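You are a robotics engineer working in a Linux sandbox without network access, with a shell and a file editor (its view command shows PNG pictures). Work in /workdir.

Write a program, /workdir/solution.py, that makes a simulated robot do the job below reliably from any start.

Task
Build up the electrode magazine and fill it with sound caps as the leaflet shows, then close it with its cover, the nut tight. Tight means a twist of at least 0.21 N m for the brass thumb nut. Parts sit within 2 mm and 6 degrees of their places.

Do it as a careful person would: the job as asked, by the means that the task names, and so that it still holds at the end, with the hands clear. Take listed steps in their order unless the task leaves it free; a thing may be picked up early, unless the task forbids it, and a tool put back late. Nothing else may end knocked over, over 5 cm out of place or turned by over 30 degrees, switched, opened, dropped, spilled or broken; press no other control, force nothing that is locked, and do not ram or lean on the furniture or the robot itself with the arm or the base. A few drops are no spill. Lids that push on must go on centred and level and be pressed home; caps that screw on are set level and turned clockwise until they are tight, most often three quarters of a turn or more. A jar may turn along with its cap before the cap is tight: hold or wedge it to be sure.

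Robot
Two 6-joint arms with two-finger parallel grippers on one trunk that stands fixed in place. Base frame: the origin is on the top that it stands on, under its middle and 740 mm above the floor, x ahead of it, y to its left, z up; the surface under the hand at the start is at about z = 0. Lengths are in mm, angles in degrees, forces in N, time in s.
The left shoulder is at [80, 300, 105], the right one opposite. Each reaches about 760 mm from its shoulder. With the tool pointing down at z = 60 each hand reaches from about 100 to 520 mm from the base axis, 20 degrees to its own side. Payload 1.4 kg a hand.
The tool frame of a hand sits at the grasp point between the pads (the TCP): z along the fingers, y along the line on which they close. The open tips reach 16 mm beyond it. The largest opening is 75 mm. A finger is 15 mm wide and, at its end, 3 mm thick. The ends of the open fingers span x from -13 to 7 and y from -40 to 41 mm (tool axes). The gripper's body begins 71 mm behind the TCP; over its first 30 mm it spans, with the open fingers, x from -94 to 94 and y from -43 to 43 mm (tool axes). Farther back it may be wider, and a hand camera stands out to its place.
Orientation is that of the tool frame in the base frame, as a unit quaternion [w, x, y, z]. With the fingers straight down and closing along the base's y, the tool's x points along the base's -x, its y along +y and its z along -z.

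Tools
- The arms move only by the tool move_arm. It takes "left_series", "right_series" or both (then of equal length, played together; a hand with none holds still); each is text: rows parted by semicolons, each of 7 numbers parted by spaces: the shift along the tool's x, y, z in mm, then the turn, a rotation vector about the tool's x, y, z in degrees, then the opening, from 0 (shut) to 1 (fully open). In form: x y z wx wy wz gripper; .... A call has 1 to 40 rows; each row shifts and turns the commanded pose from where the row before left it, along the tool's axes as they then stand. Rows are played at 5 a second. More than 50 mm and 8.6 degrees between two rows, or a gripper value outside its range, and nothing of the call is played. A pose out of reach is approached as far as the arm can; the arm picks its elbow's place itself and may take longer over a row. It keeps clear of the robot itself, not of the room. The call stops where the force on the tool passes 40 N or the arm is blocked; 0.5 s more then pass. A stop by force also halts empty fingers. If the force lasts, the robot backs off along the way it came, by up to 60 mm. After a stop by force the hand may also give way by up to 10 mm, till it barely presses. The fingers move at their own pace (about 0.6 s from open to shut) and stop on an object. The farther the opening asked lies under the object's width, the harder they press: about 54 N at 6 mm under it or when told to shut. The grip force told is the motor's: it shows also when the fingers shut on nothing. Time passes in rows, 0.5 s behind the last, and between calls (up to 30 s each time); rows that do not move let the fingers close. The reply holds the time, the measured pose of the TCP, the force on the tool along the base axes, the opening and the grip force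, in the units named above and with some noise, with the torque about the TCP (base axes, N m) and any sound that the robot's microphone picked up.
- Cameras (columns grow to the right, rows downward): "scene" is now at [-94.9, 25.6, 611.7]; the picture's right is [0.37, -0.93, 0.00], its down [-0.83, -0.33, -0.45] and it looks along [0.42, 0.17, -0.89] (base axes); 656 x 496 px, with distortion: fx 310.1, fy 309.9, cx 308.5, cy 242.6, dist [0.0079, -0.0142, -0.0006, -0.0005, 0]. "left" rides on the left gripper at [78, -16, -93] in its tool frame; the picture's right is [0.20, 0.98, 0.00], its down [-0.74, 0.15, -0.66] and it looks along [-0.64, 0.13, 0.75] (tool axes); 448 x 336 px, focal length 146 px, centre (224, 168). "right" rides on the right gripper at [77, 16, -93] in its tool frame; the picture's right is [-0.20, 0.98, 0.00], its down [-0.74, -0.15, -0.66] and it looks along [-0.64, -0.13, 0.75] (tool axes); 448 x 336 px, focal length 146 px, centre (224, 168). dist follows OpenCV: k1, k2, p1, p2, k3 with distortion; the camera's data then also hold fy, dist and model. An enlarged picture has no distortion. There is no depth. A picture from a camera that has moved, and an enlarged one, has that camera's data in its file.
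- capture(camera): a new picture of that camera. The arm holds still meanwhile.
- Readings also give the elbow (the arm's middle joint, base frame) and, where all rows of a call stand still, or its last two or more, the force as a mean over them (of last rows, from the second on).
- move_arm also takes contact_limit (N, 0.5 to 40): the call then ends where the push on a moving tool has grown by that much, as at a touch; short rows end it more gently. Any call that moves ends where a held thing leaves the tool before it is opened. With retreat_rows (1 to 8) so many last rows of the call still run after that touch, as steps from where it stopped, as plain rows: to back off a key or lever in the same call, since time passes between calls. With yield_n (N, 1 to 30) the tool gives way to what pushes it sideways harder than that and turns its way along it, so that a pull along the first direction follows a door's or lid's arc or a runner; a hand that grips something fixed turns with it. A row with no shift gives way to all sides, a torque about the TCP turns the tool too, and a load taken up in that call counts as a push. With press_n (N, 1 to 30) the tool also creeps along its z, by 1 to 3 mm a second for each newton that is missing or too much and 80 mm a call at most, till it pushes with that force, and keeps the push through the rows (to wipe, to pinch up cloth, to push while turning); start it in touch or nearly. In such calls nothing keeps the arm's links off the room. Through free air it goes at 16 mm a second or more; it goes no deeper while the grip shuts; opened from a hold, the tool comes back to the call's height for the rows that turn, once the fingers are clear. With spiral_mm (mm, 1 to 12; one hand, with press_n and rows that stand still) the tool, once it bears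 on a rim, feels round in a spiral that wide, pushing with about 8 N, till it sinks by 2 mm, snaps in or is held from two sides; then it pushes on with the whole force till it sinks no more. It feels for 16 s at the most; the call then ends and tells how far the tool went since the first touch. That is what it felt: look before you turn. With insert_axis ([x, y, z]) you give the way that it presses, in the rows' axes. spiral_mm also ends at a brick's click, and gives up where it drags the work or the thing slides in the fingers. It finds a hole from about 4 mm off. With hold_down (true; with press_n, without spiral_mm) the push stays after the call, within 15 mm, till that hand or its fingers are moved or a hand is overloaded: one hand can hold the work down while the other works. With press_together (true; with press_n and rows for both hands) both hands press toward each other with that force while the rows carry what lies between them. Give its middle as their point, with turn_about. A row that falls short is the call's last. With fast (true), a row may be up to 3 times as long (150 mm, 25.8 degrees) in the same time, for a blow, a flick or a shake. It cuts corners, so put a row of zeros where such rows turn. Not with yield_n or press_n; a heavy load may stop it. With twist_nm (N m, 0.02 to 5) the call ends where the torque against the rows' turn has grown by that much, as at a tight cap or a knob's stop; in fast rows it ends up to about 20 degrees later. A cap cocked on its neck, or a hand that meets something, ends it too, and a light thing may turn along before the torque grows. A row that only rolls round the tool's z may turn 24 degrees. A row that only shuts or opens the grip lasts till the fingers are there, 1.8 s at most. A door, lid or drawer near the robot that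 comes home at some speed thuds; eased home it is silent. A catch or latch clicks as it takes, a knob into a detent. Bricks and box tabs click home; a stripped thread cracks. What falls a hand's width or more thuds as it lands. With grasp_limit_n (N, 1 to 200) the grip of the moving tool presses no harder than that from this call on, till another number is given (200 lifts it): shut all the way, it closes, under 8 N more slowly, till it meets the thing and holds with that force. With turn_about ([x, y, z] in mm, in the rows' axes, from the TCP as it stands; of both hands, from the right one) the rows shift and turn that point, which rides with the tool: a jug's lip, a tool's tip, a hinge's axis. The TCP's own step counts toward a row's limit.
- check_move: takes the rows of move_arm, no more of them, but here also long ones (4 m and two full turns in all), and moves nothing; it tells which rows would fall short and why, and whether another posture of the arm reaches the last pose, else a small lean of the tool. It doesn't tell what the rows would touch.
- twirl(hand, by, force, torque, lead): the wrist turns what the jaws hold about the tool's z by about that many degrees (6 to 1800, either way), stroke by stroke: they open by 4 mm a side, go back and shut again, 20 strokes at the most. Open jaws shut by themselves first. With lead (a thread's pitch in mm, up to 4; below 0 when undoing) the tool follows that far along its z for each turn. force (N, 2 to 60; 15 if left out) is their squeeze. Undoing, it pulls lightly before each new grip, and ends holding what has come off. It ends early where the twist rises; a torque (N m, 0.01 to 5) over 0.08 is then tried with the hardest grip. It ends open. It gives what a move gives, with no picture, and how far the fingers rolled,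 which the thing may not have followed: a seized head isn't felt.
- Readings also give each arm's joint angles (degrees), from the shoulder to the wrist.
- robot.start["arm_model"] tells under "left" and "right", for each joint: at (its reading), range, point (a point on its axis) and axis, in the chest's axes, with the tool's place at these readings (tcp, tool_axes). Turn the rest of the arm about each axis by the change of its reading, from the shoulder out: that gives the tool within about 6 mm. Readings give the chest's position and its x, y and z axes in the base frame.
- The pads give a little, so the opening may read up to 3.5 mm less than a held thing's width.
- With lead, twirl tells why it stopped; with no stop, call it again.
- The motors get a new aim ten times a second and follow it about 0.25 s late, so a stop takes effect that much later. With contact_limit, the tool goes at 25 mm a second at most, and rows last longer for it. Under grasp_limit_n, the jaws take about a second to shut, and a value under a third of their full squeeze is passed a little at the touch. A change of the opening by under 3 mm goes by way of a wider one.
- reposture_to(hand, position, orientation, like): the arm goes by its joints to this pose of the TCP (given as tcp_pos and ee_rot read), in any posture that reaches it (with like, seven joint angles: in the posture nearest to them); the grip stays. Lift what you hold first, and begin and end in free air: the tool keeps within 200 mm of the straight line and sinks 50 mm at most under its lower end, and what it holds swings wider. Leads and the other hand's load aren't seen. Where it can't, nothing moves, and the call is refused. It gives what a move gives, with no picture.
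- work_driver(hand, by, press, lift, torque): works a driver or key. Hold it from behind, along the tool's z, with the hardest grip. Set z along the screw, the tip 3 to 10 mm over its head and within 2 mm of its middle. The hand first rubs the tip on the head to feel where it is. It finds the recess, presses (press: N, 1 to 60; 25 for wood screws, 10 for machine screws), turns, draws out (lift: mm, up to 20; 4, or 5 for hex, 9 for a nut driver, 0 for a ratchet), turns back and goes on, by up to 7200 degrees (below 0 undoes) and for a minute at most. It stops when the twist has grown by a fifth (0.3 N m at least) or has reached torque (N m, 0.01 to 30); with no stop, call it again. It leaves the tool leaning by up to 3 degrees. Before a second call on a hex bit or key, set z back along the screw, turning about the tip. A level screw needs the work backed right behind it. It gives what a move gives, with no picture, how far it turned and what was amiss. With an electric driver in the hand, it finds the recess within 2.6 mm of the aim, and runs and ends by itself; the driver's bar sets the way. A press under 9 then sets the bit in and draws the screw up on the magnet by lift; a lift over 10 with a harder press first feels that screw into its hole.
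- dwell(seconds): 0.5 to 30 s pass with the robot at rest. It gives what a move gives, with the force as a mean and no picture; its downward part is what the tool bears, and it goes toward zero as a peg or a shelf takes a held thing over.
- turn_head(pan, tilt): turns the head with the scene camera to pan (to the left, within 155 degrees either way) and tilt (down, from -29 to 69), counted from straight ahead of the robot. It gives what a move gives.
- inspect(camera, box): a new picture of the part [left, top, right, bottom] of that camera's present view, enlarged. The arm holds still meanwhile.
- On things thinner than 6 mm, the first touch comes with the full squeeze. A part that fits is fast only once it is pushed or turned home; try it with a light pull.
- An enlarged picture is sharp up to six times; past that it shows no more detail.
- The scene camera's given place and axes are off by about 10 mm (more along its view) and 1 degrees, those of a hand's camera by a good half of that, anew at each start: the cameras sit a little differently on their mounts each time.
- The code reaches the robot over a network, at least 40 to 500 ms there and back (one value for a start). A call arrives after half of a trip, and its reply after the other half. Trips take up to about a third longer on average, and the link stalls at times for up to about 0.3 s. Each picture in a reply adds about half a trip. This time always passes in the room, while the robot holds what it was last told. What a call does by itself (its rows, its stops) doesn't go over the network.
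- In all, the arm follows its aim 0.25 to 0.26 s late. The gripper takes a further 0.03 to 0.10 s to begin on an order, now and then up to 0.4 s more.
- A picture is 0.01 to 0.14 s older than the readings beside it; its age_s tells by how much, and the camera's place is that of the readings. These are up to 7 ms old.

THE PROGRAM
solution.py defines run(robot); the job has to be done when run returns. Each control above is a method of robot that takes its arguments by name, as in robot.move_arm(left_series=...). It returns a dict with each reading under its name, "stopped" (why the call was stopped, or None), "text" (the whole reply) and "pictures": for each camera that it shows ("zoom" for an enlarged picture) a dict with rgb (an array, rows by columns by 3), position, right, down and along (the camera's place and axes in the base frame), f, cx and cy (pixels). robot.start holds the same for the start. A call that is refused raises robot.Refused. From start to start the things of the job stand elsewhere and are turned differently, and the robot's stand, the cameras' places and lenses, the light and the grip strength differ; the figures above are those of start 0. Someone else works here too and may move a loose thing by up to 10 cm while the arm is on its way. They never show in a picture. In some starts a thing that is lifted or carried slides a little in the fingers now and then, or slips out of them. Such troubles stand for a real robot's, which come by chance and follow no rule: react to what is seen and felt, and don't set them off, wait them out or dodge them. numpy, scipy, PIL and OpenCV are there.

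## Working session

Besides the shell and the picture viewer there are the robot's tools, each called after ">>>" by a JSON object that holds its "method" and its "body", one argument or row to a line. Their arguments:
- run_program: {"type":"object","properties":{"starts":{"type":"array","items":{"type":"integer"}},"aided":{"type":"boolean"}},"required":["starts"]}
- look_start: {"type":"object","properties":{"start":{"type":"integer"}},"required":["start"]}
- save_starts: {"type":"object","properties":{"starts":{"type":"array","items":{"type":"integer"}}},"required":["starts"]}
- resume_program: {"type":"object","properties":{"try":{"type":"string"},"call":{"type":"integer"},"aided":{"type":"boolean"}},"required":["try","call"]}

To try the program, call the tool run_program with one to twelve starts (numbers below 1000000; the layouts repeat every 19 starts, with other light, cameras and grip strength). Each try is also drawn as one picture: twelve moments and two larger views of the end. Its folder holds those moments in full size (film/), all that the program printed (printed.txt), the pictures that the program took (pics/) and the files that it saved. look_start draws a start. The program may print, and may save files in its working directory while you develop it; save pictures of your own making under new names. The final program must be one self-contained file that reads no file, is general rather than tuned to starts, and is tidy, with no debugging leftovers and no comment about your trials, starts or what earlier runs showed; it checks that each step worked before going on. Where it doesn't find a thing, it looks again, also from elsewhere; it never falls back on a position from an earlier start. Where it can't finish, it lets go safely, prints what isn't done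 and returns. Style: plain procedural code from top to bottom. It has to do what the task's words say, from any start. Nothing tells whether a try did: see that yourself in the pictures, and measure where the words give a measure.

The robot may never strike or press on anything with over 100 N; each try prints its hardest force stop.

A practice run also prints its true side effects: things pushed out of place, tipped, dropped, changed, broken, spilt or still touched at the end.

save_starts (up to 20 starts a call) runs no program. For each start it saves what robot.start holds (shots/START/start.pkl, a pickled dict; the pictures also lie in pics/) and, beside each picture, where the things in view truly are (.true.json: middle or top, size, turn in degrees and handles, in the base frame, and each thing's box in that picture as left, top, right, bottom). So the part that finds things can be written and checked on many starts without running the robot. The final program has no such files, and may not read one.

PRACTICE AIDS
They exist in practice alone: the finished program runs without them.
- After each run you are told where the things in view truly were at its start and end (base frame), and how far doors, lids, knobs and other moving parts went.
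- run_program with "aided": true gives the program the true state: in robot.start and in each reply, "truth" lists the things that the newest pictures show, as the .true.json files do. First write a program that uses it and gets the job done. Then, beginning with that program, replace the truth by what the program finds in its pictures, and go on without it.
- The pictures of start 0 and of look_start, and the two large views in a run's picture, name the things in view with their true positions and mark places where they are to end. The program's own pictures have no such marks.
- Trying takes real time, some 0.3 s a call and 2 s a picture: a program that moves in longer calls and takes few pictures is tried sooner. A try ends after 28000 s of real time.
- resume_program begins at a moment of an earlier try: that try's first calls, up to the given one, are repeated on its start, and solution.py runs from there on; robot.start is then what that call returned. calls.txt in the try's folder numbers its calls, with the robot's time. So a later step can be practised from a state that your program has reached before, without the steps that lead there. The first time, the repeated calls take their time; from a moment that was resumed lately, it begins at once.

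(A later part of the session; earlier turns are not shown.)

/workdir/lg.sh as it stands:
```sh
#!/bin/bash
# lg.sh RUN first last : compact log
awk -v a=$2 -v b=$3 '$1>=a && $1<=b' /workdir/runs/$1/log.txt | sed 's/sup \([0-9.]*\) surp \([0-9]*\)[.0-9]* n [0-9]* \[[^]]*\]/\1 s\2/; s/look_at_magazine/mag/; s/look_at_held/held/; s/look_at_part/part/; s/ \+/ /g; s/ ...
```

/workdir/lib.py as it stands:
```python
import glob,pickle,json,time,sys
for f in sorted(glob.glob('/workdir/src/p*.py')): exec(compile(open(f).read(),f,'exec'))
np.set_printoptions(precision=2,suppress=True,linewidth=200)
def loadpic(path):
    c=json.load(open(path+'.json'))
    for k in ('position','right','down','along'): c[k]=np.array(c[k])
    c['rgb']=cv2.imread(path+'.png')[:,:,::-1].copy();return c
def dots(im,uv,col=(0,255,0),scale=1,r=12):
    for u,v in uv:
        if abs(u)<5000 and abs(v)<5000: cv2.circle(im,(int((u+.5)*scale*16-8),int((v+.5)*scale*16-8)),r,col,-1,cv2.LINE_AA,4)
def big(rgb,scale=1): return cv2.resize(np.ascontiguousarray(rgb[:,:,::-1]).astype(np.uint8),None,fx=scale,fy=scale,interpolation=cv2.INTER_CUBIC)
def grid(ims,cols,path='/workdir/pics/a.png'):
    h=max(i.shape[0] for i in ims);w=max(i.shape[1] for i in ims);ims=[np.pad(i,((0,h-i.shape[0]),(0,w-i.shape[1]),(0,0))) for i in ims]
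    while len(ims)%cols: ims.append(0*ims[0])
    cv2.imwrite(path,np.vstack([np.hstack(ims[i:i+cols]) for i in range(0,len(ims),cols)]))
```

```bash
cd /workdir; ./lg.sh 036_start99 200 500 150 | grep -v "mag ->\|aim ->\|held ->" | head -70; echo ======; ./lg.sh 036_start80 120 500 150 | grep -v "mag ->\|aim ->\|held ->" | head -90
```

```text
 206 239.6 lower -> 2.66
 207 239.6 part -> none copper [ 772.3 -145.5 10.7] lean 0.00 true [768, -151, 11] tilt 0
 207 239.6 approach -> there
 207 239.6 draw_nearer right
 209 243.4 STOPPED move_arm stopped in row 1 (right hand): the force on the tool passed its limit at 40 N (the readings are from after the stop); the 
 211 247.7 STOPPED move_arm stopped in row 12 (right hand): the held thing left the tool; the commanded pose is now the measured one [-1.2, 0.1, -0.5]
 214 251.5 draw_nearer -> False
 215 260.1 survey
 272 307.2 survey -> True housing [ 395. -156.9 -0. ] cover [270 185 8] 1.00; burnt [ 237 -269 11] 0.84; burnt [ 327 -319 11] 0.84; burnt [ 279 -206 1
 272 307.2 plan_grasp -> copper [ 773. -144.5 11. ] lean 0.00 none
 272 307.2 plan_drag -> right tilt 68.00 q [ 8. 75.3 34.7 6.1 -6.2 41.3]
 272 307.2 approach right
 276 318.0 part -> none copper [ 773. -144.5 11. ] lean 0.00 true [771, -150, 11] tilt 0
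 278 320.0 part -> 0.81 s12 copper [ 773.6 -144.2 10.9] lean 0.00 true [771, -150, 11] tilt 0
 279 322.4 move_tool -> True [30 16] miss [ 4. -3.5 18.4]
 280 322.4 part -> 0.69 s5 copper [ 774.7 -144.1 11. ] lean 0.00 true [771, -150, 11] tilt 0
 281 324.2 move_tool -> True [6] miss [ 0.7 -2.5 5. ]
 282 324.2 part -> 0.76 s6 copper [ 773.9 -144.2 11.2] lean 0.00 true [771, -150, 11] tilt 0
 287 331.3 lower -> 5.57
 288 331.3 part -> 0.71 s11 copper [ 776.2 -144.4 11.3] lean 0.00 true [771, -150, 11] tilt 0
 288 331.3 approach -> there
 288 331.3 draw_nearer right
 294 344.7 part -> 0.71 s21 copper [ 704.3 -128.6 11. ] lean 0.00 true [702, -133, 11] tilt 0
 294 344.7 draw_nearer -> True
 294 344.7 plan_grasp -> copper [ 704.3 -128.6 11. ] lean 0.00 right tilt 50.00 q [17.1 69.3 31.5 32.7 10.7 4.3]
 294 344.7 approach right
 298 349.0 part -> 0.59 s9 copper [ 705.3 -128.6 11.1] lean 0.00 true [702, -133, 11] tilt 0
 299 351.3 move_tool -> True [30 16] miss [ 2. -0.2 9.3]
 300 351.3 part -> 0.67 s17 copper [ 706.7 -127.5 11.3] lean 0.00 true [702, -133, 11] tilt 0
 301 353.1 move_tool -> True [6] miss [ 0.7 -1.4 4.2]
 302 353.1 part -> 0.72 s3 copper [ 708. -127.8 11.4] lean 0.00 true [702, -133, 11] tilt 0
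 305 357.7 lower -> -0.84
 306 357.7 part -> 0.67 s8 copper [ 710.2 -126.8 11.5] lean 0.00 true [702, -133, 11] tilt 0
 309 361.8 lower -> -2.61
 310 361.8 part -> 0.64 s13 copper [ 711. -127. 11.6] lean 0.00 true [702, -133, 11] tilt 0
 310 361.8 approach -> there
 310 361.8 grip right
 311 363.3 move_tool -> False [12 45] miss [ -5.3 -1.6 -44.5]
 311 363.3 grip -> False
 311 363.3 set_down right
 315 369.6 move_tool -> True [20 8 2] miss [ 3.3 0.1 -2.1]
 318 373.2 lower -> 1.06
 318 373.2 let_go right
 319 374.1 STOPPED move_arm stopped in row 1 (right hand): the force on the tool passed its limit at 40 N (the readings are from after the stop); the 
 321 376.8 move_tool -> True [12 25 45] miss [ 1. 0.8 -0.1]
 321 376.8 let_go -> True
 321 376.8 set_down -> True
 321 376.8 NOTE capped
 321 376.8 END 761.45
======
 121 171.3 move_tool -> True [12 25 45] miss [-2. -1.4 -0.1]
 121 171.3 let_go -> True
 122 171.3 is_seen_seated -> 0.89 s3 carrier true [392, -159, 37] tilt 0
 122 171.3 seat_part -> True
 122 171.3 plan_grasp -> copper [ 768.8 -148.4 11. ] lean 0.00 none
 122 171.3 plan_drag -> right tilt 66.00 q [ 8.2 74.7 33.7 9.5 -5.8 38.5]
 122 171.3 approach right
 126 176.6 part -> 0.73 s1 copper [ 771.5 -148.7 11. ] lean 0.00 true [768, -151, 11] tilt 0
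 127 179.4 move_tool -> True [30 16] miss [ 2. 4.2 15.7]
 128 179.4 part -> 0.69 s2 copper [ 773.1 -148.4 11. ] lean 0.00 true [768, -151, 11] tilt 0
 129 181.7 move_tool -> True [6] miss [ 3.1 1.7 13.8]
 130 181.7 part -> 0.73 s1 copper [ 774.2 -148.3 11. ] lean 0.00 true [768, -151, 11] tilt 0
 133 187.0 lower -> -0.64
 134 187.0 part -> 0.56 s13 copper [ 778. -148.1 11.1] lean 0.00 true [768, -151, 11] tilt 0
 136 189.9 lower -> -1.57
 137 189.9 part -> 0.68 s9 copper [ 775.1 -148.5 10.9] lean 0.00 true [768, -151, 11] tilt 0
 138 192.5 move_tool -> True [12 25 45] miss [ -3.1 -0.1 -17.1]
 138 192.5 approach -> moved
 138 192.5 plan_grasp -> copper [ 775.1 -148.5 10.9] lean 0.00 none
 138 192.5 plan_drag -> right tilt 64.00 q [10.6 74.2 33.5 11.7 7.4 53.6]
 138 192.5 approach right
 142 196.0 part -> 0.72 s0 copper [ 772.4 -148.3 11. ] lean 0.00 true [768, -151, 11] tilt 0
 143 199.0 move_tool -> True [30 16] miss [ 1.4 -2.9 5.3]
 144 199.0 part -> 0.69 s0 copper [ 770.9 -148.2 11. ] lean 0.00 true [768, -151, 11] tilt 0
 145 201.2 move_tool -> True [6] miss [ 2.6 -2.4 4.1]
 146 201.2 part -> 0.72 s0 copper [ 771. -147.8 11. ] lean 0.00 true [768, -151, 11] tilt 0
 149 206.2 lower -> -1.54
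 150 206.2 part -> 0.73 s0 copper [ 771.6 -147.6 11. ] lean 0.00 true [768, -151, 11] tilt 0
 150 206.2 approach -> there
 150 206.2 draw_nearer right
 153 214.6 STOPPED move_arm stopped in row 6 (right hand): the held thing left the tool; the commanded pose is now the measured one [0.4, 0.1, -0.4] [
 156 218.9 draw_nearer -> False
 157 227.7 survey
 215 289.9 survey -> True housing [ 393.7 -158.3 0. ] cover [269 183 8] 1.00; burnt [ 236 -272 11] 0.86; burnt [ 326 -321 11] 0.85; burnt [ 547 -299 1
 215 289.9 plan_grasp -> copper [ 770.9 -132.1 11. ] lean 0.00 none
 215 289.9 plan_drag -> right tilt 64.00 q [11.9 73.9 34.1 11.5 7.4 53.6]
 215 289.9 approach right
 220 305.3 part -> 0.58 s0 copper [ 773.8 -134.1 11. ] lean 0.00 true [770, -135, 11] tilt 0
 221 307.9 move_tool -> True [30 16] miss [ 3.4 -0.4 10.1]
 222 307.9 part -> 0.73 s2 copper [ 775.9 -133.7 11. ] lean 0.00 true [770, -135, 11] tilt 0
 223 310.2 move_tool -> True [6] miss [ 2.3 -0.8 12.6]
 224 310.2 part -> 0.71 s1 copper [ 777. -132.4 11.1] lean 0.00 true [770, -135, 11] tilt 0
 229 318.7 lower -> -0.79
 230 318.7 part -> 0.70 s0 copper [ 776.8 -132.8 11.1] lean 0.00 true [770, -135, 11] tilt 0
 230 318.7 approach -> there
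 230 318.7 draw_nearer right
 236 334.3 part -> none copper [ 728.8 -196.8 11.1] lean 0.00 true [765, -128, 11] tilt 0
 236 334.3 draw_nearer -> False
 237 344.0 survey
 262 369.3 survey -> True housing [ 393.7 -158.3 0. ] cover [269 183 8] 1.00; burnt [ 325 -320 11] 0.85; burnt [ 235 -271 11] 0.85; burnt [ 546 -298 1
 262 369.3 plan_grasp -> copper [ 765.8 -124.9 11. ] lean 0.00 none
 262 369.3 plan_drag -> right tilt 66.00 q [13.1 71.5 40. 6.1 7.9 44.7]
 262 369.3 approach right
 267 381.9 part -> 0.68 s0 copper [ 768.5 -126.1 11. ] lean 0.00 true [765, -128, 11] tilt 0
 268 384.4 move_tool -> True [30 16] miss [ 0.6 3.8 -3.4]
 269 384.4 part -> 0.73 s0 copper [ 769.3 -126.3 11. ] lean 0.00 true [765, -128, 11] tilt 0
 270 386.6 move_tool -> True [6] miss [-0.2 0.2 -2.9]
 271 386.6 part -> 0.68 s0 copper [ 769.1 -126.5 11. ] lean 0.00 true [765, -128, 11] tilt 0
 272 388.4 lower -> -1.44
 273 388.4 part -> 0.67 s0 copper [ 770. -126.1 11.1] lean 0.00 true [765, -128, 11] tilt 0
 273 388.4 approach -> there
 273 388.4 draw_nearer right
 279 403.9 part -> 0.78 s2 copper [ 698.6 -133.9 11. ] lean 0.00 true [697, -135, 11] tilt 0
 279 403.9 draw_nearer -> True
 279 403.9 plan_grasp -> copper [ 698.6 -133.9 11. ] lean 0.00 right tilt 50.00 q [17. 65.5 39.4 29.1 10.8 4.7]
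 279 403.9 approach right
 283 408.9 part -> 0.73 s0 copper [ 700.3 -133.1 11. ] lean 0.00 true [697, -135, 11] tilt 0
 284 411.3 move_tool -> True [30 16] miss [-0.5 -0.3 -2.2]
 285 411.3 part -> 0.36 s0 copper [ 700.2 -133. 11. ] lean 0.00 true [697, -135, 11] tilt 0
 286 413.4 move_tool -> True [6] miss [ 0.3 -0.4 0.4]
 287 413.4 part -> none copper [ 700.2 -133. 11. ] lean 0.00 true [697, -135, 11] tilt 0
 288 413.4 part -> none copper [ 700.2 -133. 11. ] lean 0.00 true [697, -135, 11] tilt 0
 289 416.7 move_tool -> True [12 25 45] miss [ -1.1 -1.5 -14.1]
 289 416.7 approach -> lost
 290 425.2 survey
 290 425.2 NOTE capped
 290 425.2 END 764.27
```

```bash
cd /workdir; ls runs | grep 036; cat t91.py; for s in 5 24; do echo == $s; ./lg.sh 036_start$s 120 500 190 | grep -v "mag ->\|aim ->\|held ->" | sed -n 6,45p; done
```

```text
036_start23
036_start24
036_start4
036_start42
036_start43
036_start5
036_start61
036_start62
036_start80
036_start81
036_start99
import sys
exec(open('/workdir/lib.py').read())
from play import load
R=load('runs/'+sys.argv[1]);a,b=int(sys.argv[2]),int(sys.argv[3]);hand='right';C=None
def d(T):
    tip=place(T,[(0,0,16)])[0]-SHOULDER[hand]*[1,1,0];q=inverse(hand,T)
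    return f'r {length(tip[:2]):5.1f} z {tip[2]:5.1f} t {(np.pi-lean(T))/DEG:4.1f} q {np.round(q/DEG,1)}'
for i,(n,k,r) in enumerate(R[:b+1]):
    if n=='reposture_to' and not isinstance(r,str) and k['hand']==hand:
        w,x,y,z=k['orientation'];C=np.eye(4);C[:3,:3]=Rotation.from_quat([x,y,z,w]).as_matrix();C[:3,3]=k['position']
    rows=[]
    if n=='move_arm' and 'right_series' in k and C is not None:
        for row in k['right_series'].split(';'):
            C=C@nudge(np.array(row.split()[:6],float)*POSE_UNITS);rows.append(C)
    if i>=a and n in('move_arm','reposture_to'):
        if isinstance(r,str): print(i,'refused');continue
        m=re.search(r'row [\d, ]+ \(row \d+: .*?short by (.*?)\)',r['text'])
        print(i,n[:4],len(rows),'CMD',d(C),'| GOT',d(forward(hand,read_joints(r,hand))),'open',r['right_opening'],m[1] if m else '')
        if len(sys.argv)>4 and m:
            print(r['text'][:700])
            for T in rows: print('      ',d(T))
== 5
 129 183.0 CHECK_MOVE ["right hand would fall short: row 34, 35, 36, 37, 38, 39, 40 (row 34: the arm would meet the robot's body; short by 6.0 mm and 3.0 degrees; no clear posture reaches th
 130 183.0 CHECK_MOVE ["right hand would fall short: row 33, 34, 35, 36 (row 33: the arm would meet the robot's body; short by 12.0 mm and 6.0 degrees; no clear posture reaches the last pose
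 130 183.0 travel -> False
 130 183.0 approach -> moved
 130 183.0 plan_grasp -> copper [ 109.5 -356.9 10.9] lean 0.00 right tilt 36.00 q [-51.2 12. 134.4 68.4 -0.6 3.1]
 130 183.0 approach right
 132 185.1 CHECK_MOVE ["right hand would fall short: row 35, 38 (row 35: the arm would meet the robot's body; short by 3.0 mm and 2.0 degrees; no clear posture reaches the last pose from her
 133 186.8 MOVE_ARM ["right hand out of reach, approached as far as the arm can: row 3 (row 3: the arm would meet the robot's body; short by 4.0 mm and 1.0 degrees)", "right joints allow a t
 134 186.8 part -> 0.72 s2 copper [ 110.3 -355.6 10.9] lean 0.00 true [117, -353, 11] tilt 0
 136 190.2 MOVE_ARM ["right hand out of reach, approached as far as the arm can: row 4 (row 4: the arm would meet the robot's body; short by 9.0 mm and 4.0 degrees)", "right joints allow a t
 136 190.2 move_tool -> False [30 16] miss [ 7.4 -9.5 15.4]
 138 192.2 MOVE_ARM ["right hand out of reach, approached as far as the arm can: row 1 (row 1: the arm would meet the robot's body; short by 6.0 mm and 2.0 degrees)", "right joints allow a t
 138 192.2 move_tool -> False [6] miss [ 13.3 -16.1 24. ]
 140 195.4 move_tool -> True [12 25 45] miss [0.2 0.1 0.6]
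 140 195.4 approach -> moved
 140 195.4 plan_grasp -> copper [ 110.3 -355.6 10.9] lean 0.00 right tilt 38.00 q [-66.9 12.4 135.5 68.2 -5.5 9.6]
 140 195.4 approach right
 142 196.7 CHECK_MOVE ["right hand would fall short: row 33, 35, 38 (row 33: the arm would meet the robot's body; short by 3.0 mm and 2.0 degrees; no clear posture reaches the last pose from
 144 199.1 part -> 0.86 s1 copper [ 110.7 -355.2 10.9] lean 0.00 true [117, -353, 11] tilt 0
 145 201.4 MOVE_ARM ["right hand out of reach, approached as far as the arm can: row 4 (row 4: the arm would meet the robot's body; short by 14.0 mm and 7.0 degrees)", "right joints allow a 
 145 201.4 move_tool -> False [30 16] miss [ 4.7 -7.8 9.9]
 147 203.6 MOVE_ARM ["right hand out of reach, approached as far as the arm can: row 2 (row 2: the arm would meet the robot's body; short by 9.0 mm and 4.0 degrees)", "right joints allow a t
 147 203.6 move_tool -> False [6] miss [ 7.8 -12.5 14.7]
 152 211.2 MOVE_ARM ["right hand out of reach, approached as far as the arm can: row 4 (row 4: the arm would meet the robot's body; short by 5.0 mm and 2.0 degrees)", "right joints allow a t
 153 211.2 REFUSED reposture_to it found no way there; nothing moved
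 154 212.8 MOVE_ARM ["right hand out of reach, approached as far as the arm can: row 2 (row 2: the arm would meet the robot's body; short by 4.0 mm and 2.0 degrees)", "right joints allow a t
 155 212.8 REFUSED reposture_to it found no way there; nothing moved
 156 214.2 MOVE_ARM ["right hand out of reach, approached as far as the arm can: row 2 (row 2: the arm would meet the robot's body; short by 4.0 mm and 2.0 degrees)", "right joints allow a t
 156 214.2 lower -> 11.15
 157 214.2 part -> 0.86 s1 copper [ 111. -356.2 11. ] lean 0.00 true [117, -353, 11] tilt 0
 158 214.2 REFUSED reposture_to it found no way there; nothing moved
 159 216.1 MOVE_ARM ["right hand out of reach, approached as far as the arm can: row 1 (row 1: the arm would meet the robot's body; short by 5.0 mm and 2.0 degrees)", "right joints allow a t
 160 216.1 REFUSED reposture_to it found no way there; nothing moved
 161 217.4 MOVE_ARM ["right hand out of reach, approached as far as the arm can: row 1 (row 1: the arm would meet the robot's body; short by 5.0 mm and 2.0 degrees)", "right joints allow a t
 162 217.4 REFUSED reposture_to it found no way there; nothing moved
 163 219.0 MOVE_ARM ["right hand out of reach, approached as far as the arm can: row 2 (row 2: the arm would meet the robot's body; short by 5.0 mm and 3.0 degrees)", "right joints allow a t
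 164 219.0 REFUSED reposture_to it found no way there; nothing moved
 165 220.5 MOVE_ARM ["right hand out of reach, approached as far as the arm can: row 2 (row 2: the arm would meet the robot's body; short by 4.0 mm and 2.0 degrees)", "right joints allow a t
 166 220.5 REFUSED reposture_to it found no way there; nothing moved
 167 222.0 MOVE_ARM ["right hand out of reach, approached as far as the arm can: row 2 (row 2: the arm would meet the robot's body; short by 4.0 mm and 2.0 degrees)", "right joints allow a t
== 24
 131 165.9 part -> 0.81 s3 copper [ 122.7 -348.3 10.9] lean 0.00 true [117, -353, 11] tilt 0
 132 167.9 MOVE_ARM ["right hand out of reach, approached as far as the arm can: row 4 (row 4: the arm would meet the robot's body; short by 10.0 mm and 5.0 degrees)", "right joints allow a 
 132 167.9 move_tool -> False [30 16] miss [ 3.4 -3.3 6.5]
 134 169.9 MOVE_ARM ["right hand out of reach, approached as far as the arm can: row 2 (row 2: the arm would meet the robot's body; short by 4.0 mm and 2.0 degrees)", "right joints allow a t
 134 169.9 move_tool -> False [6] miss [ 6.9 -6.1 10.1]
 136 171.9 MOVE_ARM ["right hand out of reach, approached as far as the arm can: row 2 (row 2: the arm would meet the robot's body; short by 5.0 mm and 2.0 degrees)", "right joints allow a t
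 138 174.0 MOVE_ARM ["right hand out of reach, approached as far as the arm can: row 2 (row 2: the arm would meet the robot's body; short by 5.0 mm and 2.0 degrees)", "right joints allow a t
 140 175.9 MOVE_ARM ["right hand out of reach, approached as far as the arm can: row 2 (row 2: the arm would meet the robot's body; short by 5.0 mm and 2.0 degrees)", "right joints allow a t
 142 177.9 MOVE_ARM ["right hand out of reach, approached as far as the arm can: row 2 (row 2: the arm would meet the robot's body; short by 5.0 mm and 3.0 degrees)", "right joints allow a t
 144 179.8 MOVE_ARM ["right hand out of reach, approached as far as the arm can: row 2 (row 2: the arm would meet the robot's body; short by 3.0 mm and 2.0 degrees)", "right joints allow a t
 144 179.8 lower -> 13.67
 145 179.8 part -> 0.82 s0 copper [ 123.2 -349.4 10.9] lean 0.00 true [117, -353, 11] tilt 0
 148 183.6 MOVE_ARM ["right hand out of reach, approached as far as the arm can: row 1 (row 1: the arm would meet the robot's body; short by 5.0 mm and 2.0 degrees)", "right joints allow a t
 149 183.6 REFUSED reposture_to it found no way there; nothing moved
 150 184.8 MOVE_ARM ["right hand out of reach, approached as far as the arm can: row 2 (row 2: the arm would meet the robot's body; short by 5.0 mm and 3.0 degrees)", "right joints allow a t
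 151 184.8 REFUSED reposture_to it found no way there; nothing moved
 152 186.0 MOVE_ARM ["right hand out of reach, approached as far as the arm can: row 2 (row 2: the arm would meet the robot's body; short by 4.0 mm and 2.0 degrees)", "right joints allow a t
 152 186.0 lower -> 11.63
 153 186.0 part -> 0.80 s0 copper [ 123.1 -349.5 11. ] lean 0.00 true [117, -353, 11] tilt 0
 154 186.0 REFUSED reposture_to it found no way there; nothing moved
 155 188.6 move_tool -> True [12 25 45] miss [ 2.1 -2.9 -3.5]
 155 188.6 approach -> moved
 155 188.6 plan_grasp -> copper [ 123.1 -349.5 11. ] lean 0.00 right tilt 36.00 q [-48.3 12. 134.4 68.6 0.1 2.5]
 155 188.6 approach right
 157 189.7 CHECK_MOVE ["right hand would fall short: row 33, 38 (row 33: the arm would meet the robot's body; short by 3.0 mm and 1.0 degrees; no clear posture reaches the last pose from her
 158 191.5 MOVE_ARM ["right hand out of reach, approached as far as the arm can: row 5 (row 5: the arm would meet the robot's body; short by 6.0 mm and 6.0 degrees)", "right joints allow a t
 158 191.5 travel -> False
 158 191.5 approach -> moved
 158 191.5 plan_grasp -> copper [ 123.1 -349.5 11. ] lean 0.00 right tilt 36.00 q [-61.5 11. 135.4 68.2 -3.8 8.1]
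 158 191.5 approach right
 160 192.6 CHECK_MOVE ["right hand would fall short: row 33 (row 33: the arm would meet the robot's body; short by 3.0 mm and 1.0 degrees; no clear posture reaches the last pose from here)"]
 162 194.4 part -> 0.80 s3 copper [ 122.9 -348.3 10.9] lean 0.00 true [117, -353, 11] tilt 0
 163 196.4 MOVE_ARM ["right hand out of reach, approached as far as the arm can: row 4 (row 4: the arm would meet the robot's body; short by 9.0 mm and 4.0 degrees)", "right joints allow a t
 163 196.4 move_tool -> False [30 16] miss [ 2.9 -3.7 7.1]
 165 198.4 MOVE_ARM ["right hand out of reach, approached as far as the arm can: row 2 (row 2: the arm would meet the robot's body; short by 6.0 mm and 3.0 degrees)", "right joints allow a t
 165 198.4 move_tool -> False [6] miss [ 6.6 -6.9 11.2]
 168 201.5 MOVE_ARM ["right hand out of reach, approached as far as the arm can: row 2 (row 2: the arm would meet the robot's body; short by 7.0 mm and 2.0 degrees)", "right joints allow a t
 170 203.4 MOVE_ARM ["right hand out of reach, approached as far as the arm can: row 2 (row 2: the arm would meet the robot's body; short by 6.0 mm and 2.0 degrees)", "right joints allow a t
 172 205.8 MOVE_ARM ["right hand out of reach, approached as far as the arm can: row 4 (row 4: the arm would meet the robot's body; short by 4.0 mm and 2.0 degrees)", "right joints allow a t
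 174 207.7 MOVE_ARM ["right hand out of reach, approached as far as the arm can: row 2 (row 2: the arm would meet the robot's body; short by 5.0 mm and 3.0 degrees)", "right joints allow a t
```

```bash
cd /workdir; grep -h "plan_grasp -> copper\|CHECK" runs/036_start43/log.txt | sed 's/.*plan_grasp -> copper/P/; s/.*fall short: /   /; s/the arm would meet the robot.s body; //; s/no clear posture.*//; s/ \+/ /g' | head -70 | cut -c1-150; echo; ./lg.sh 036_start62 120 200 190 | grep -v "mag ->\|held ->" | sed -n 4,50p | sed 's/right hand out of reach, approached as far as the arm can//; s/the arm would meet the robot.s body; //; s/right joints allow.*//'
```

```text
 row 14, 15, 16, 17, 18, 30, 32, 33, 34, 35, 36, 37, 38, 39, 40 (row 14: short by 3.0 mm and 3.0 degrees; another posture of the arm reaches the last 
 row 18, 19, 20, 21, 22, 23, 24, 25, 26, 27, 28, 29, 30, 31, 32, 33, 34, 35, 36, 37, 38, 39 (row 18: short by 5.0 mm and 5.0 degrees; another posture 
 row 18, 19, 20, 21, 22, 23, 24, 25, 26, 27, 28, 29, 30, 31, 32, 33, 34, 35, 36, 37, 38, 39 (row 18: short by 5.0 mm and 6.0 degrees; another posture 
P [ 111.2 -355.5 11. ] lean 0.00 right tilt 38.00 q [-64. 12.7 134.9 68.4 -4.3 7.7]
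P [ 111.2 -355.5 11. ] lean 0.00 right tilt 38.00 q [-64. 12.7 134.9 68.4 -4.3 7.7]
 row 26, 27, 28, 30, 31, 33, 35, 37, 38 (row 26: short by 3.0 mm and 2.0 degrees; 
 row 33, 34, 35, 36, 37, 38, 39, 40 (row 33: short by 7.0 mm and 3.0 degrees; 
 row 32, 33, 34, 35, 36 (row 32: short by 6.0 mm and 3.0 degrees; 
P [ 111.2 -355.5 11. ] lean 0.00 right tilt 36.00 q [-50.4 11.6 134.7 68.2 -0.3 2.5]
 row 20, 33, 35, 38, 39 (row 20: short by 5.0 mm and 1.0 degrees; 
 row 20, 35, 36, 37, 38, 39, 40 (row 20: short by 7.0 mm and 1.0 degrees; 
 row 27, 28, 31, 32, 33, 35, 36 (row 27: short by 3.0 mm and 2.0 degrees; 
P [ 111.2 -355.5 11. ] lean 0.00 right tilt 36.00 q [-57.1 10.9 134.9 68.5 -2.2 5.3]
 row 28, 30, 31, 33, 35, 37, 38, 39 (row 28: short by 3.0 mm and 2.0 degrees; 
 row 34, 35, 36, 37, 38, 39, 40 (row 34: short by 4.0 mm and 2.0 degrees; 
 row 33, 34, 35, 36 (row 33: short by 9.0 mm and 4.0 degrees; 
P [ 111.2 -355.5 11. ] lean 0.00 right tilt 36.00 q [-67.1 10. 136.3 67.5 -5. 9.4]
 row 23, 26, 27, 28, 30, 31, 33, 35, 37, 38 (row 23: short by 3.0 mm and 2.0 degrees; 
 row 32, 33, 34, 35, 36, 37, 38, 39, 40 (row 32: short by 6.0 mm and 3.0 degrees; 
 row 32, 33, 34, 35, 36 (row 32: short by 10.0 mm and 5.0 degrees; 
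P [ 111.2 -355.5 11. ] lean 0.00 right tilt 36.00 q [-50.4 11.3 134.6 68.7 -0.4 2.5]
 row 20, 33, 35, 38, 39 (row 20: short by 5.0 mm and 1.0 degrees; 
 row 20, 33, 35, 36, 37, 38, 39, 40 (row 20: short by 6.0 mm and 1.0 degrees; 
 row 28, 31, 32, 33, 35, 36 (row 28: short by 6.0 mm and 3.0 degrees; 
P [ 111.2 -355.5 11. ] lean 0.00 right tilt 36.00 q [-60.4 10.9 135.4 67.9 -3.2 6.7]
 row 26, 27, 28, 30, 31, 33, 35, 36, 37, 38 (row 26: short by 3.0 mm and 2.0 degrees; 
 row 34, 35, 36, 37, 38, 39, 40 (row 34: short by 6.0 mm and 3.0 degrees; 
 row 33, 34, 35, 36 (row 33: short by 11.0 mm and 5.0 degrees; 
P [ 111.2 -355.5 11. ] lean 0.00 right tilt 38.00 q [-67.4 12.3 135.5 68.1 -5.2 9. ]
 row 22, 23, 27, 28, 31, 33, 35, 37, 38 (row 22: short by 3.0 mm and 2.0 degrees; 
 row 32, 33, 34, 35, 36, 37, 38, 39, 40 (row 32: short by 6.0 mm and 3.0 degrees; 
 row 32, 33, 34, 35, 36 (row 32: short by 10.0 mm and 5.0 degrees; 
P [ 111.2 -355.5 11. ] lean 0.00 right tilt 36.00 q [-53.8 11.5 134.9 68.1 -1.3 3.9]
 row 20, 33, 35, 37, 38, 39 (row 20: short by 3.0 mm and 0.0 degrees; 
 row 20, 36, 37, 38, 39, 40 (row 20: short by 5.0 mm and 1.0 degrees; 
 row 31, 33, 35, 36 (row 31: short by 7.0 mm and 2.0 degrees; 
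P [ 111.2 -355.5 11. ] lean 0.00 right tilt 36.00 q [-67.1 10. 136.3 67.5 -5. 9.4]
 row 23, 26, 27, 28, 30, 31, 33, 35, 37, 38 (row 23: short by 3.0 mm and 2.0 degrees; 
 row 32, 33, 34, 35, 36, 37, 38, 39, 40 (row 32: short by 6.0 mm and 3.0 degrees; 
 row 32, 33, 34, 35, 36 (row 32: short by 10.0 mm and 5.0 degrees; 
P [ 111.2 -355.5 11. ] lean 0.00 right tilt 36.00 q [-50.4 11.3 134.6 68.7 -0.4 2.5]
 row 20, 33, 35, 38, 39 (row 20: short by 5.0 mm and 1.0 degrees; 
 row 20, 33, 35, 36, 37, 38, 39, 40 (row 20: short by 6.0 mm and 1.0 degrees; 
 row 28, 31, 32, 33, 35, 36 (row 28: short by 6.0 mm and 3.0 degrees; 
P [ 111.2 -355.5 11. ] lean 0.00 right tilt 36.00 q [-60.4 10.9 135.4 67.9 -3.2 6.7]
 row 26, 27, 28, 30, 31, 33, 35, 36, 37, 38 (row 26: short by 3.0 mm and 2.0 degrees; 
 row 34, 35, 36, 37, 38, 39, 40 (row 34: short by 6.0 mm and 3.0 degrees; 
 row 33, 34, 35, 36 (row 33: short by 11.0 mm and 5.0 degrees; 
P [ 111.2 -355.5 11. ] lean 0.00 right tilt 36.00 q [-57.1 10.9 134.9 68.5 -2.2 5.3]
 row 28, 30, 31, 33, 35, 37, 38, 39 (row 28: short by 3.0 mm and 2.0 degrees; 
 row 34, 35, 36, 37, 38, 39, 40 (row 34: short by 4.0 mm and 2.0 degrees; 
 row 33, 34, 35, 36 (row 33: short by 9.0 mm and 4.0 degrees; 
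P [ 111.2 -355.5 11. ] lean 0.00 right tilt 36.00 q [-67.1 9.7 136.2 68. -5.1 9.4]
 row 22, 27, 28, 31, 33, 35, 37, 38 (row 22: short by 3.0 mm and 2.0 degrees; 
 row 32, 33, 34, 35, 36, 37, 38, 39, 40 (row 32: short by 6.0 mm and 3.0 degrees; 
 row 32, 33, 34, 35, 36 (row 32: short by 11.0 mm and 6.0 degrees; 
P [ 111.2 -355.5 11. ] lean 0.00 right tilt 36.00 q [-50.4 11.6 134.7 68.2 -0.3 2.5]
 row 20, 31, 33, 35, 38, 39 (row 20: short by 5.0 mm and 1.0 degrees; 
 row 20, 35, 36, 37, 38, 39, 40 (row 20: short by 7.0 mm and 1.0 degrees; 
 row 27, 28, 31, 32, 33, 35, 36 (row 27: short by 3.0 mm and 2.0 degrees; 
P [ 111.2 -355.5 11. ] lean 0.00 right tilt 38.00 q [-67.4 12.3 135.5 68.1 -5.2 9. ]
 row 22, 23, 27, 28, 31, 33, 35, 37, 38 (row 22: short by 3.0 mm and 2.0 degrees; 
 row 32, 33, 34, 35, 36, 37, 38, 39, 40 (row 32: short by 6.0 mm and 3.0 degrees; 
 row 32, 33, 34, 35, 36 (row 32: short by 10.0 mm and 5.0 degrees; 
P [ 111.2 -355.5 11. ] lean 0.00 right tilt 36.00 q [-57.1 10.9 134.9 68.5 -2.2 5.3]
 row 28, 30, 31, 33, 35, 37, 38, 39 (row 28: short by 3.0 mm and 2.0 degrees; 
 row 34, 35, 36, 37, 38, 39, 40 (row 34: short by 4.0 mm and 2.0 degrees; 
 row 33, 34, 35, 36 (row 33: short by 9.0 mm and 4.0 degrees; 
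P [ 111.2 -355.5 11. ] lean 0.00 right tilt 36.00 q [-50.4 11.6 134.7 68.2 -0.3 2.5]
 row 20, 31, 33, 35, 38, 39 (row 20: short by 5.0 mm and 1.0 degrees; 

 123 177.3 let_go -> True
 124 177.3 is_seen_seated -> 0.86 s2 carrier true [315, -240, 37] tilt 0
 124 177.3 seat_part -> True
 124 177.3 search_with_hands copper
 132 181.6 plan_grasp -> copper [ 118.5 -350.1 10.9] lean 0.00 right tilt 36.00 q [-62.7 10.8 135.9 67.6 -4.2 8.3]
 132 181.6 search_with_hands -> ('copper', array([ 118.5, -350.1, 10.9]), 'lean', 0, np.float64(0.67))
 132 181.6 plan_grasp -> copper [ 118.5 -350.1 10.9] lean 0.00 right tilt 36.00 q [-62.7 10.8 135.9 67.6 -4.2 8.3]
 132 181.6 approach right
 134 189.0 CHECK_MOVE ["right hand would fall short: row 27, 28, 30, 31, 33, 35, 37, 38 (row 27: short by 3.0 mm and 2.0 degrees; no clear posture reache
 135 189.0 CHECK_MOVE ["right hand would fall short: row 33, 34, 35, 36, 37, 38, 39, 40 (row 33: short by 7.0 mm and 3.0 degrees; no clear posture reache
 136 189.0 CHECK_MOVE ["right hand would fall short: row 32, 33, 34, 35, 36 (row 32: short by 4.0 mm and 2.0 degrees; no clear posture reaches the last p
 136 189.0 travel -> False
 136 189.0 approach -> moved
 136 189.0 plan_grasp -> copper [ 118.5 -350.1 10.9] lean 0.00 right tilt 36.00 q [-49.4 11.7 134.6 68.6 -0.5 2.8]
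 136 189.0 approach right
 138 191.2 CHECK_MOVE ["right hand would fall short: row 19, 20, 21, 22, 23, 33, 39 (row 19: short by 4.0 mm and 2.0 degrees; no clear posture reaches th
 139 191.2 CHECK_MOVE ["right hand would fall short: row 20, 31, 33, 35, 36, 37, 38, 39, 40 (row 20: short by 9.0 mm and 4.0 degrees; no clear posture re
 140 191.2 CHECK_MOVE ["right hand would fall short: row 27, 28, 31, 33, 36 (row 27: short by 4.0 mm and 2.0 degrees; no clear posture reaches the last p
 140 191.2 travel -> False
 140 191.2 approach -> moved
 140 191.2 plan_grasp -> copper [ 118.5 -350.1 10.9] lean 0.00 right tilt 36.00 q [-56. 11.2 135. 68.5 -2.4 5.6]
 140 191.2 approach right
 142 193.5 CHECK_MOVE ["right hand would fall short: row 28, 31, 33, 38 (row 28: short by 3.0 mm and 1.0 degrees; no clear posture reaches the last pose 
 144 196.4 part -> 0.86 s2 copper [ 119.5 -350.4 10.9] lean 0.00 true [117, -353, 11] tilt 0
 145 199.1 move_tool -> True [30 16] miss [ 0.5 0.4 -1.2]
 146 199.1 part -> 0.84 s0 copper [ 119. -350.9 10.9] lean 0.00 true [117, -353, 11] tilt 0
 147 200.6 MOVE_ARM [": row 1 (row 1: short by 4.0 mm and 1.0 degrees)", "
 147 200.6 move_tool -> False [6] miss [ 6.8 -4. 7.5]
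 149 203.5 aim -> 5.11
 150 205.1 MOVE_ARM [": row 4 (row 4: short by 4.0 mm and 2.0 degrees)", "
 151 205.1 REFUSED reposture_to it found no way there; nothing moved
 152 206.8 MOVE_ARM [": row 3 (row 3: short by 3.0 mm and 2.0 degrees)", "
 153 206.8 REFUSED reposture_to it found no way there; nothing moved
 154 208.5 MOVE_ARM [": row 3 (row 3: short by 4.0 mm and 2.0 degrees)", "
 154 208.5 lower -> 3.23
 155 208.5 part -> 0.84 s1 copper [ 120. -351.6 11. ] lean 0.00 true [117, -353, 11] tilt 0
 156 208.5 REFUSED reposture_to it found no way there; nothing moved
 157 210.7 aim -> 1.29
 158 210.7 REFUSED reposture_to it found no way there; nothing moved
 160 212.4 REFUSED reposture_to it found no way there; nothing moved
 161 214.1 lower -> -1.47
 162 214.1 part -> 0.80 s0 copper [ 120.4 -352. 11. ] lean 0.00 true [117, -353, 11] tilt 0
 162 214.1 approach -> there
 162 214.1 grip right
 163 214.1 REFUSED reposture_to it found no way there; nothing moved
 166 219.6 move_tool -> True [12 45] miss [-0.2 -1.3 0.8]
 167 219.6 grip -> True
```

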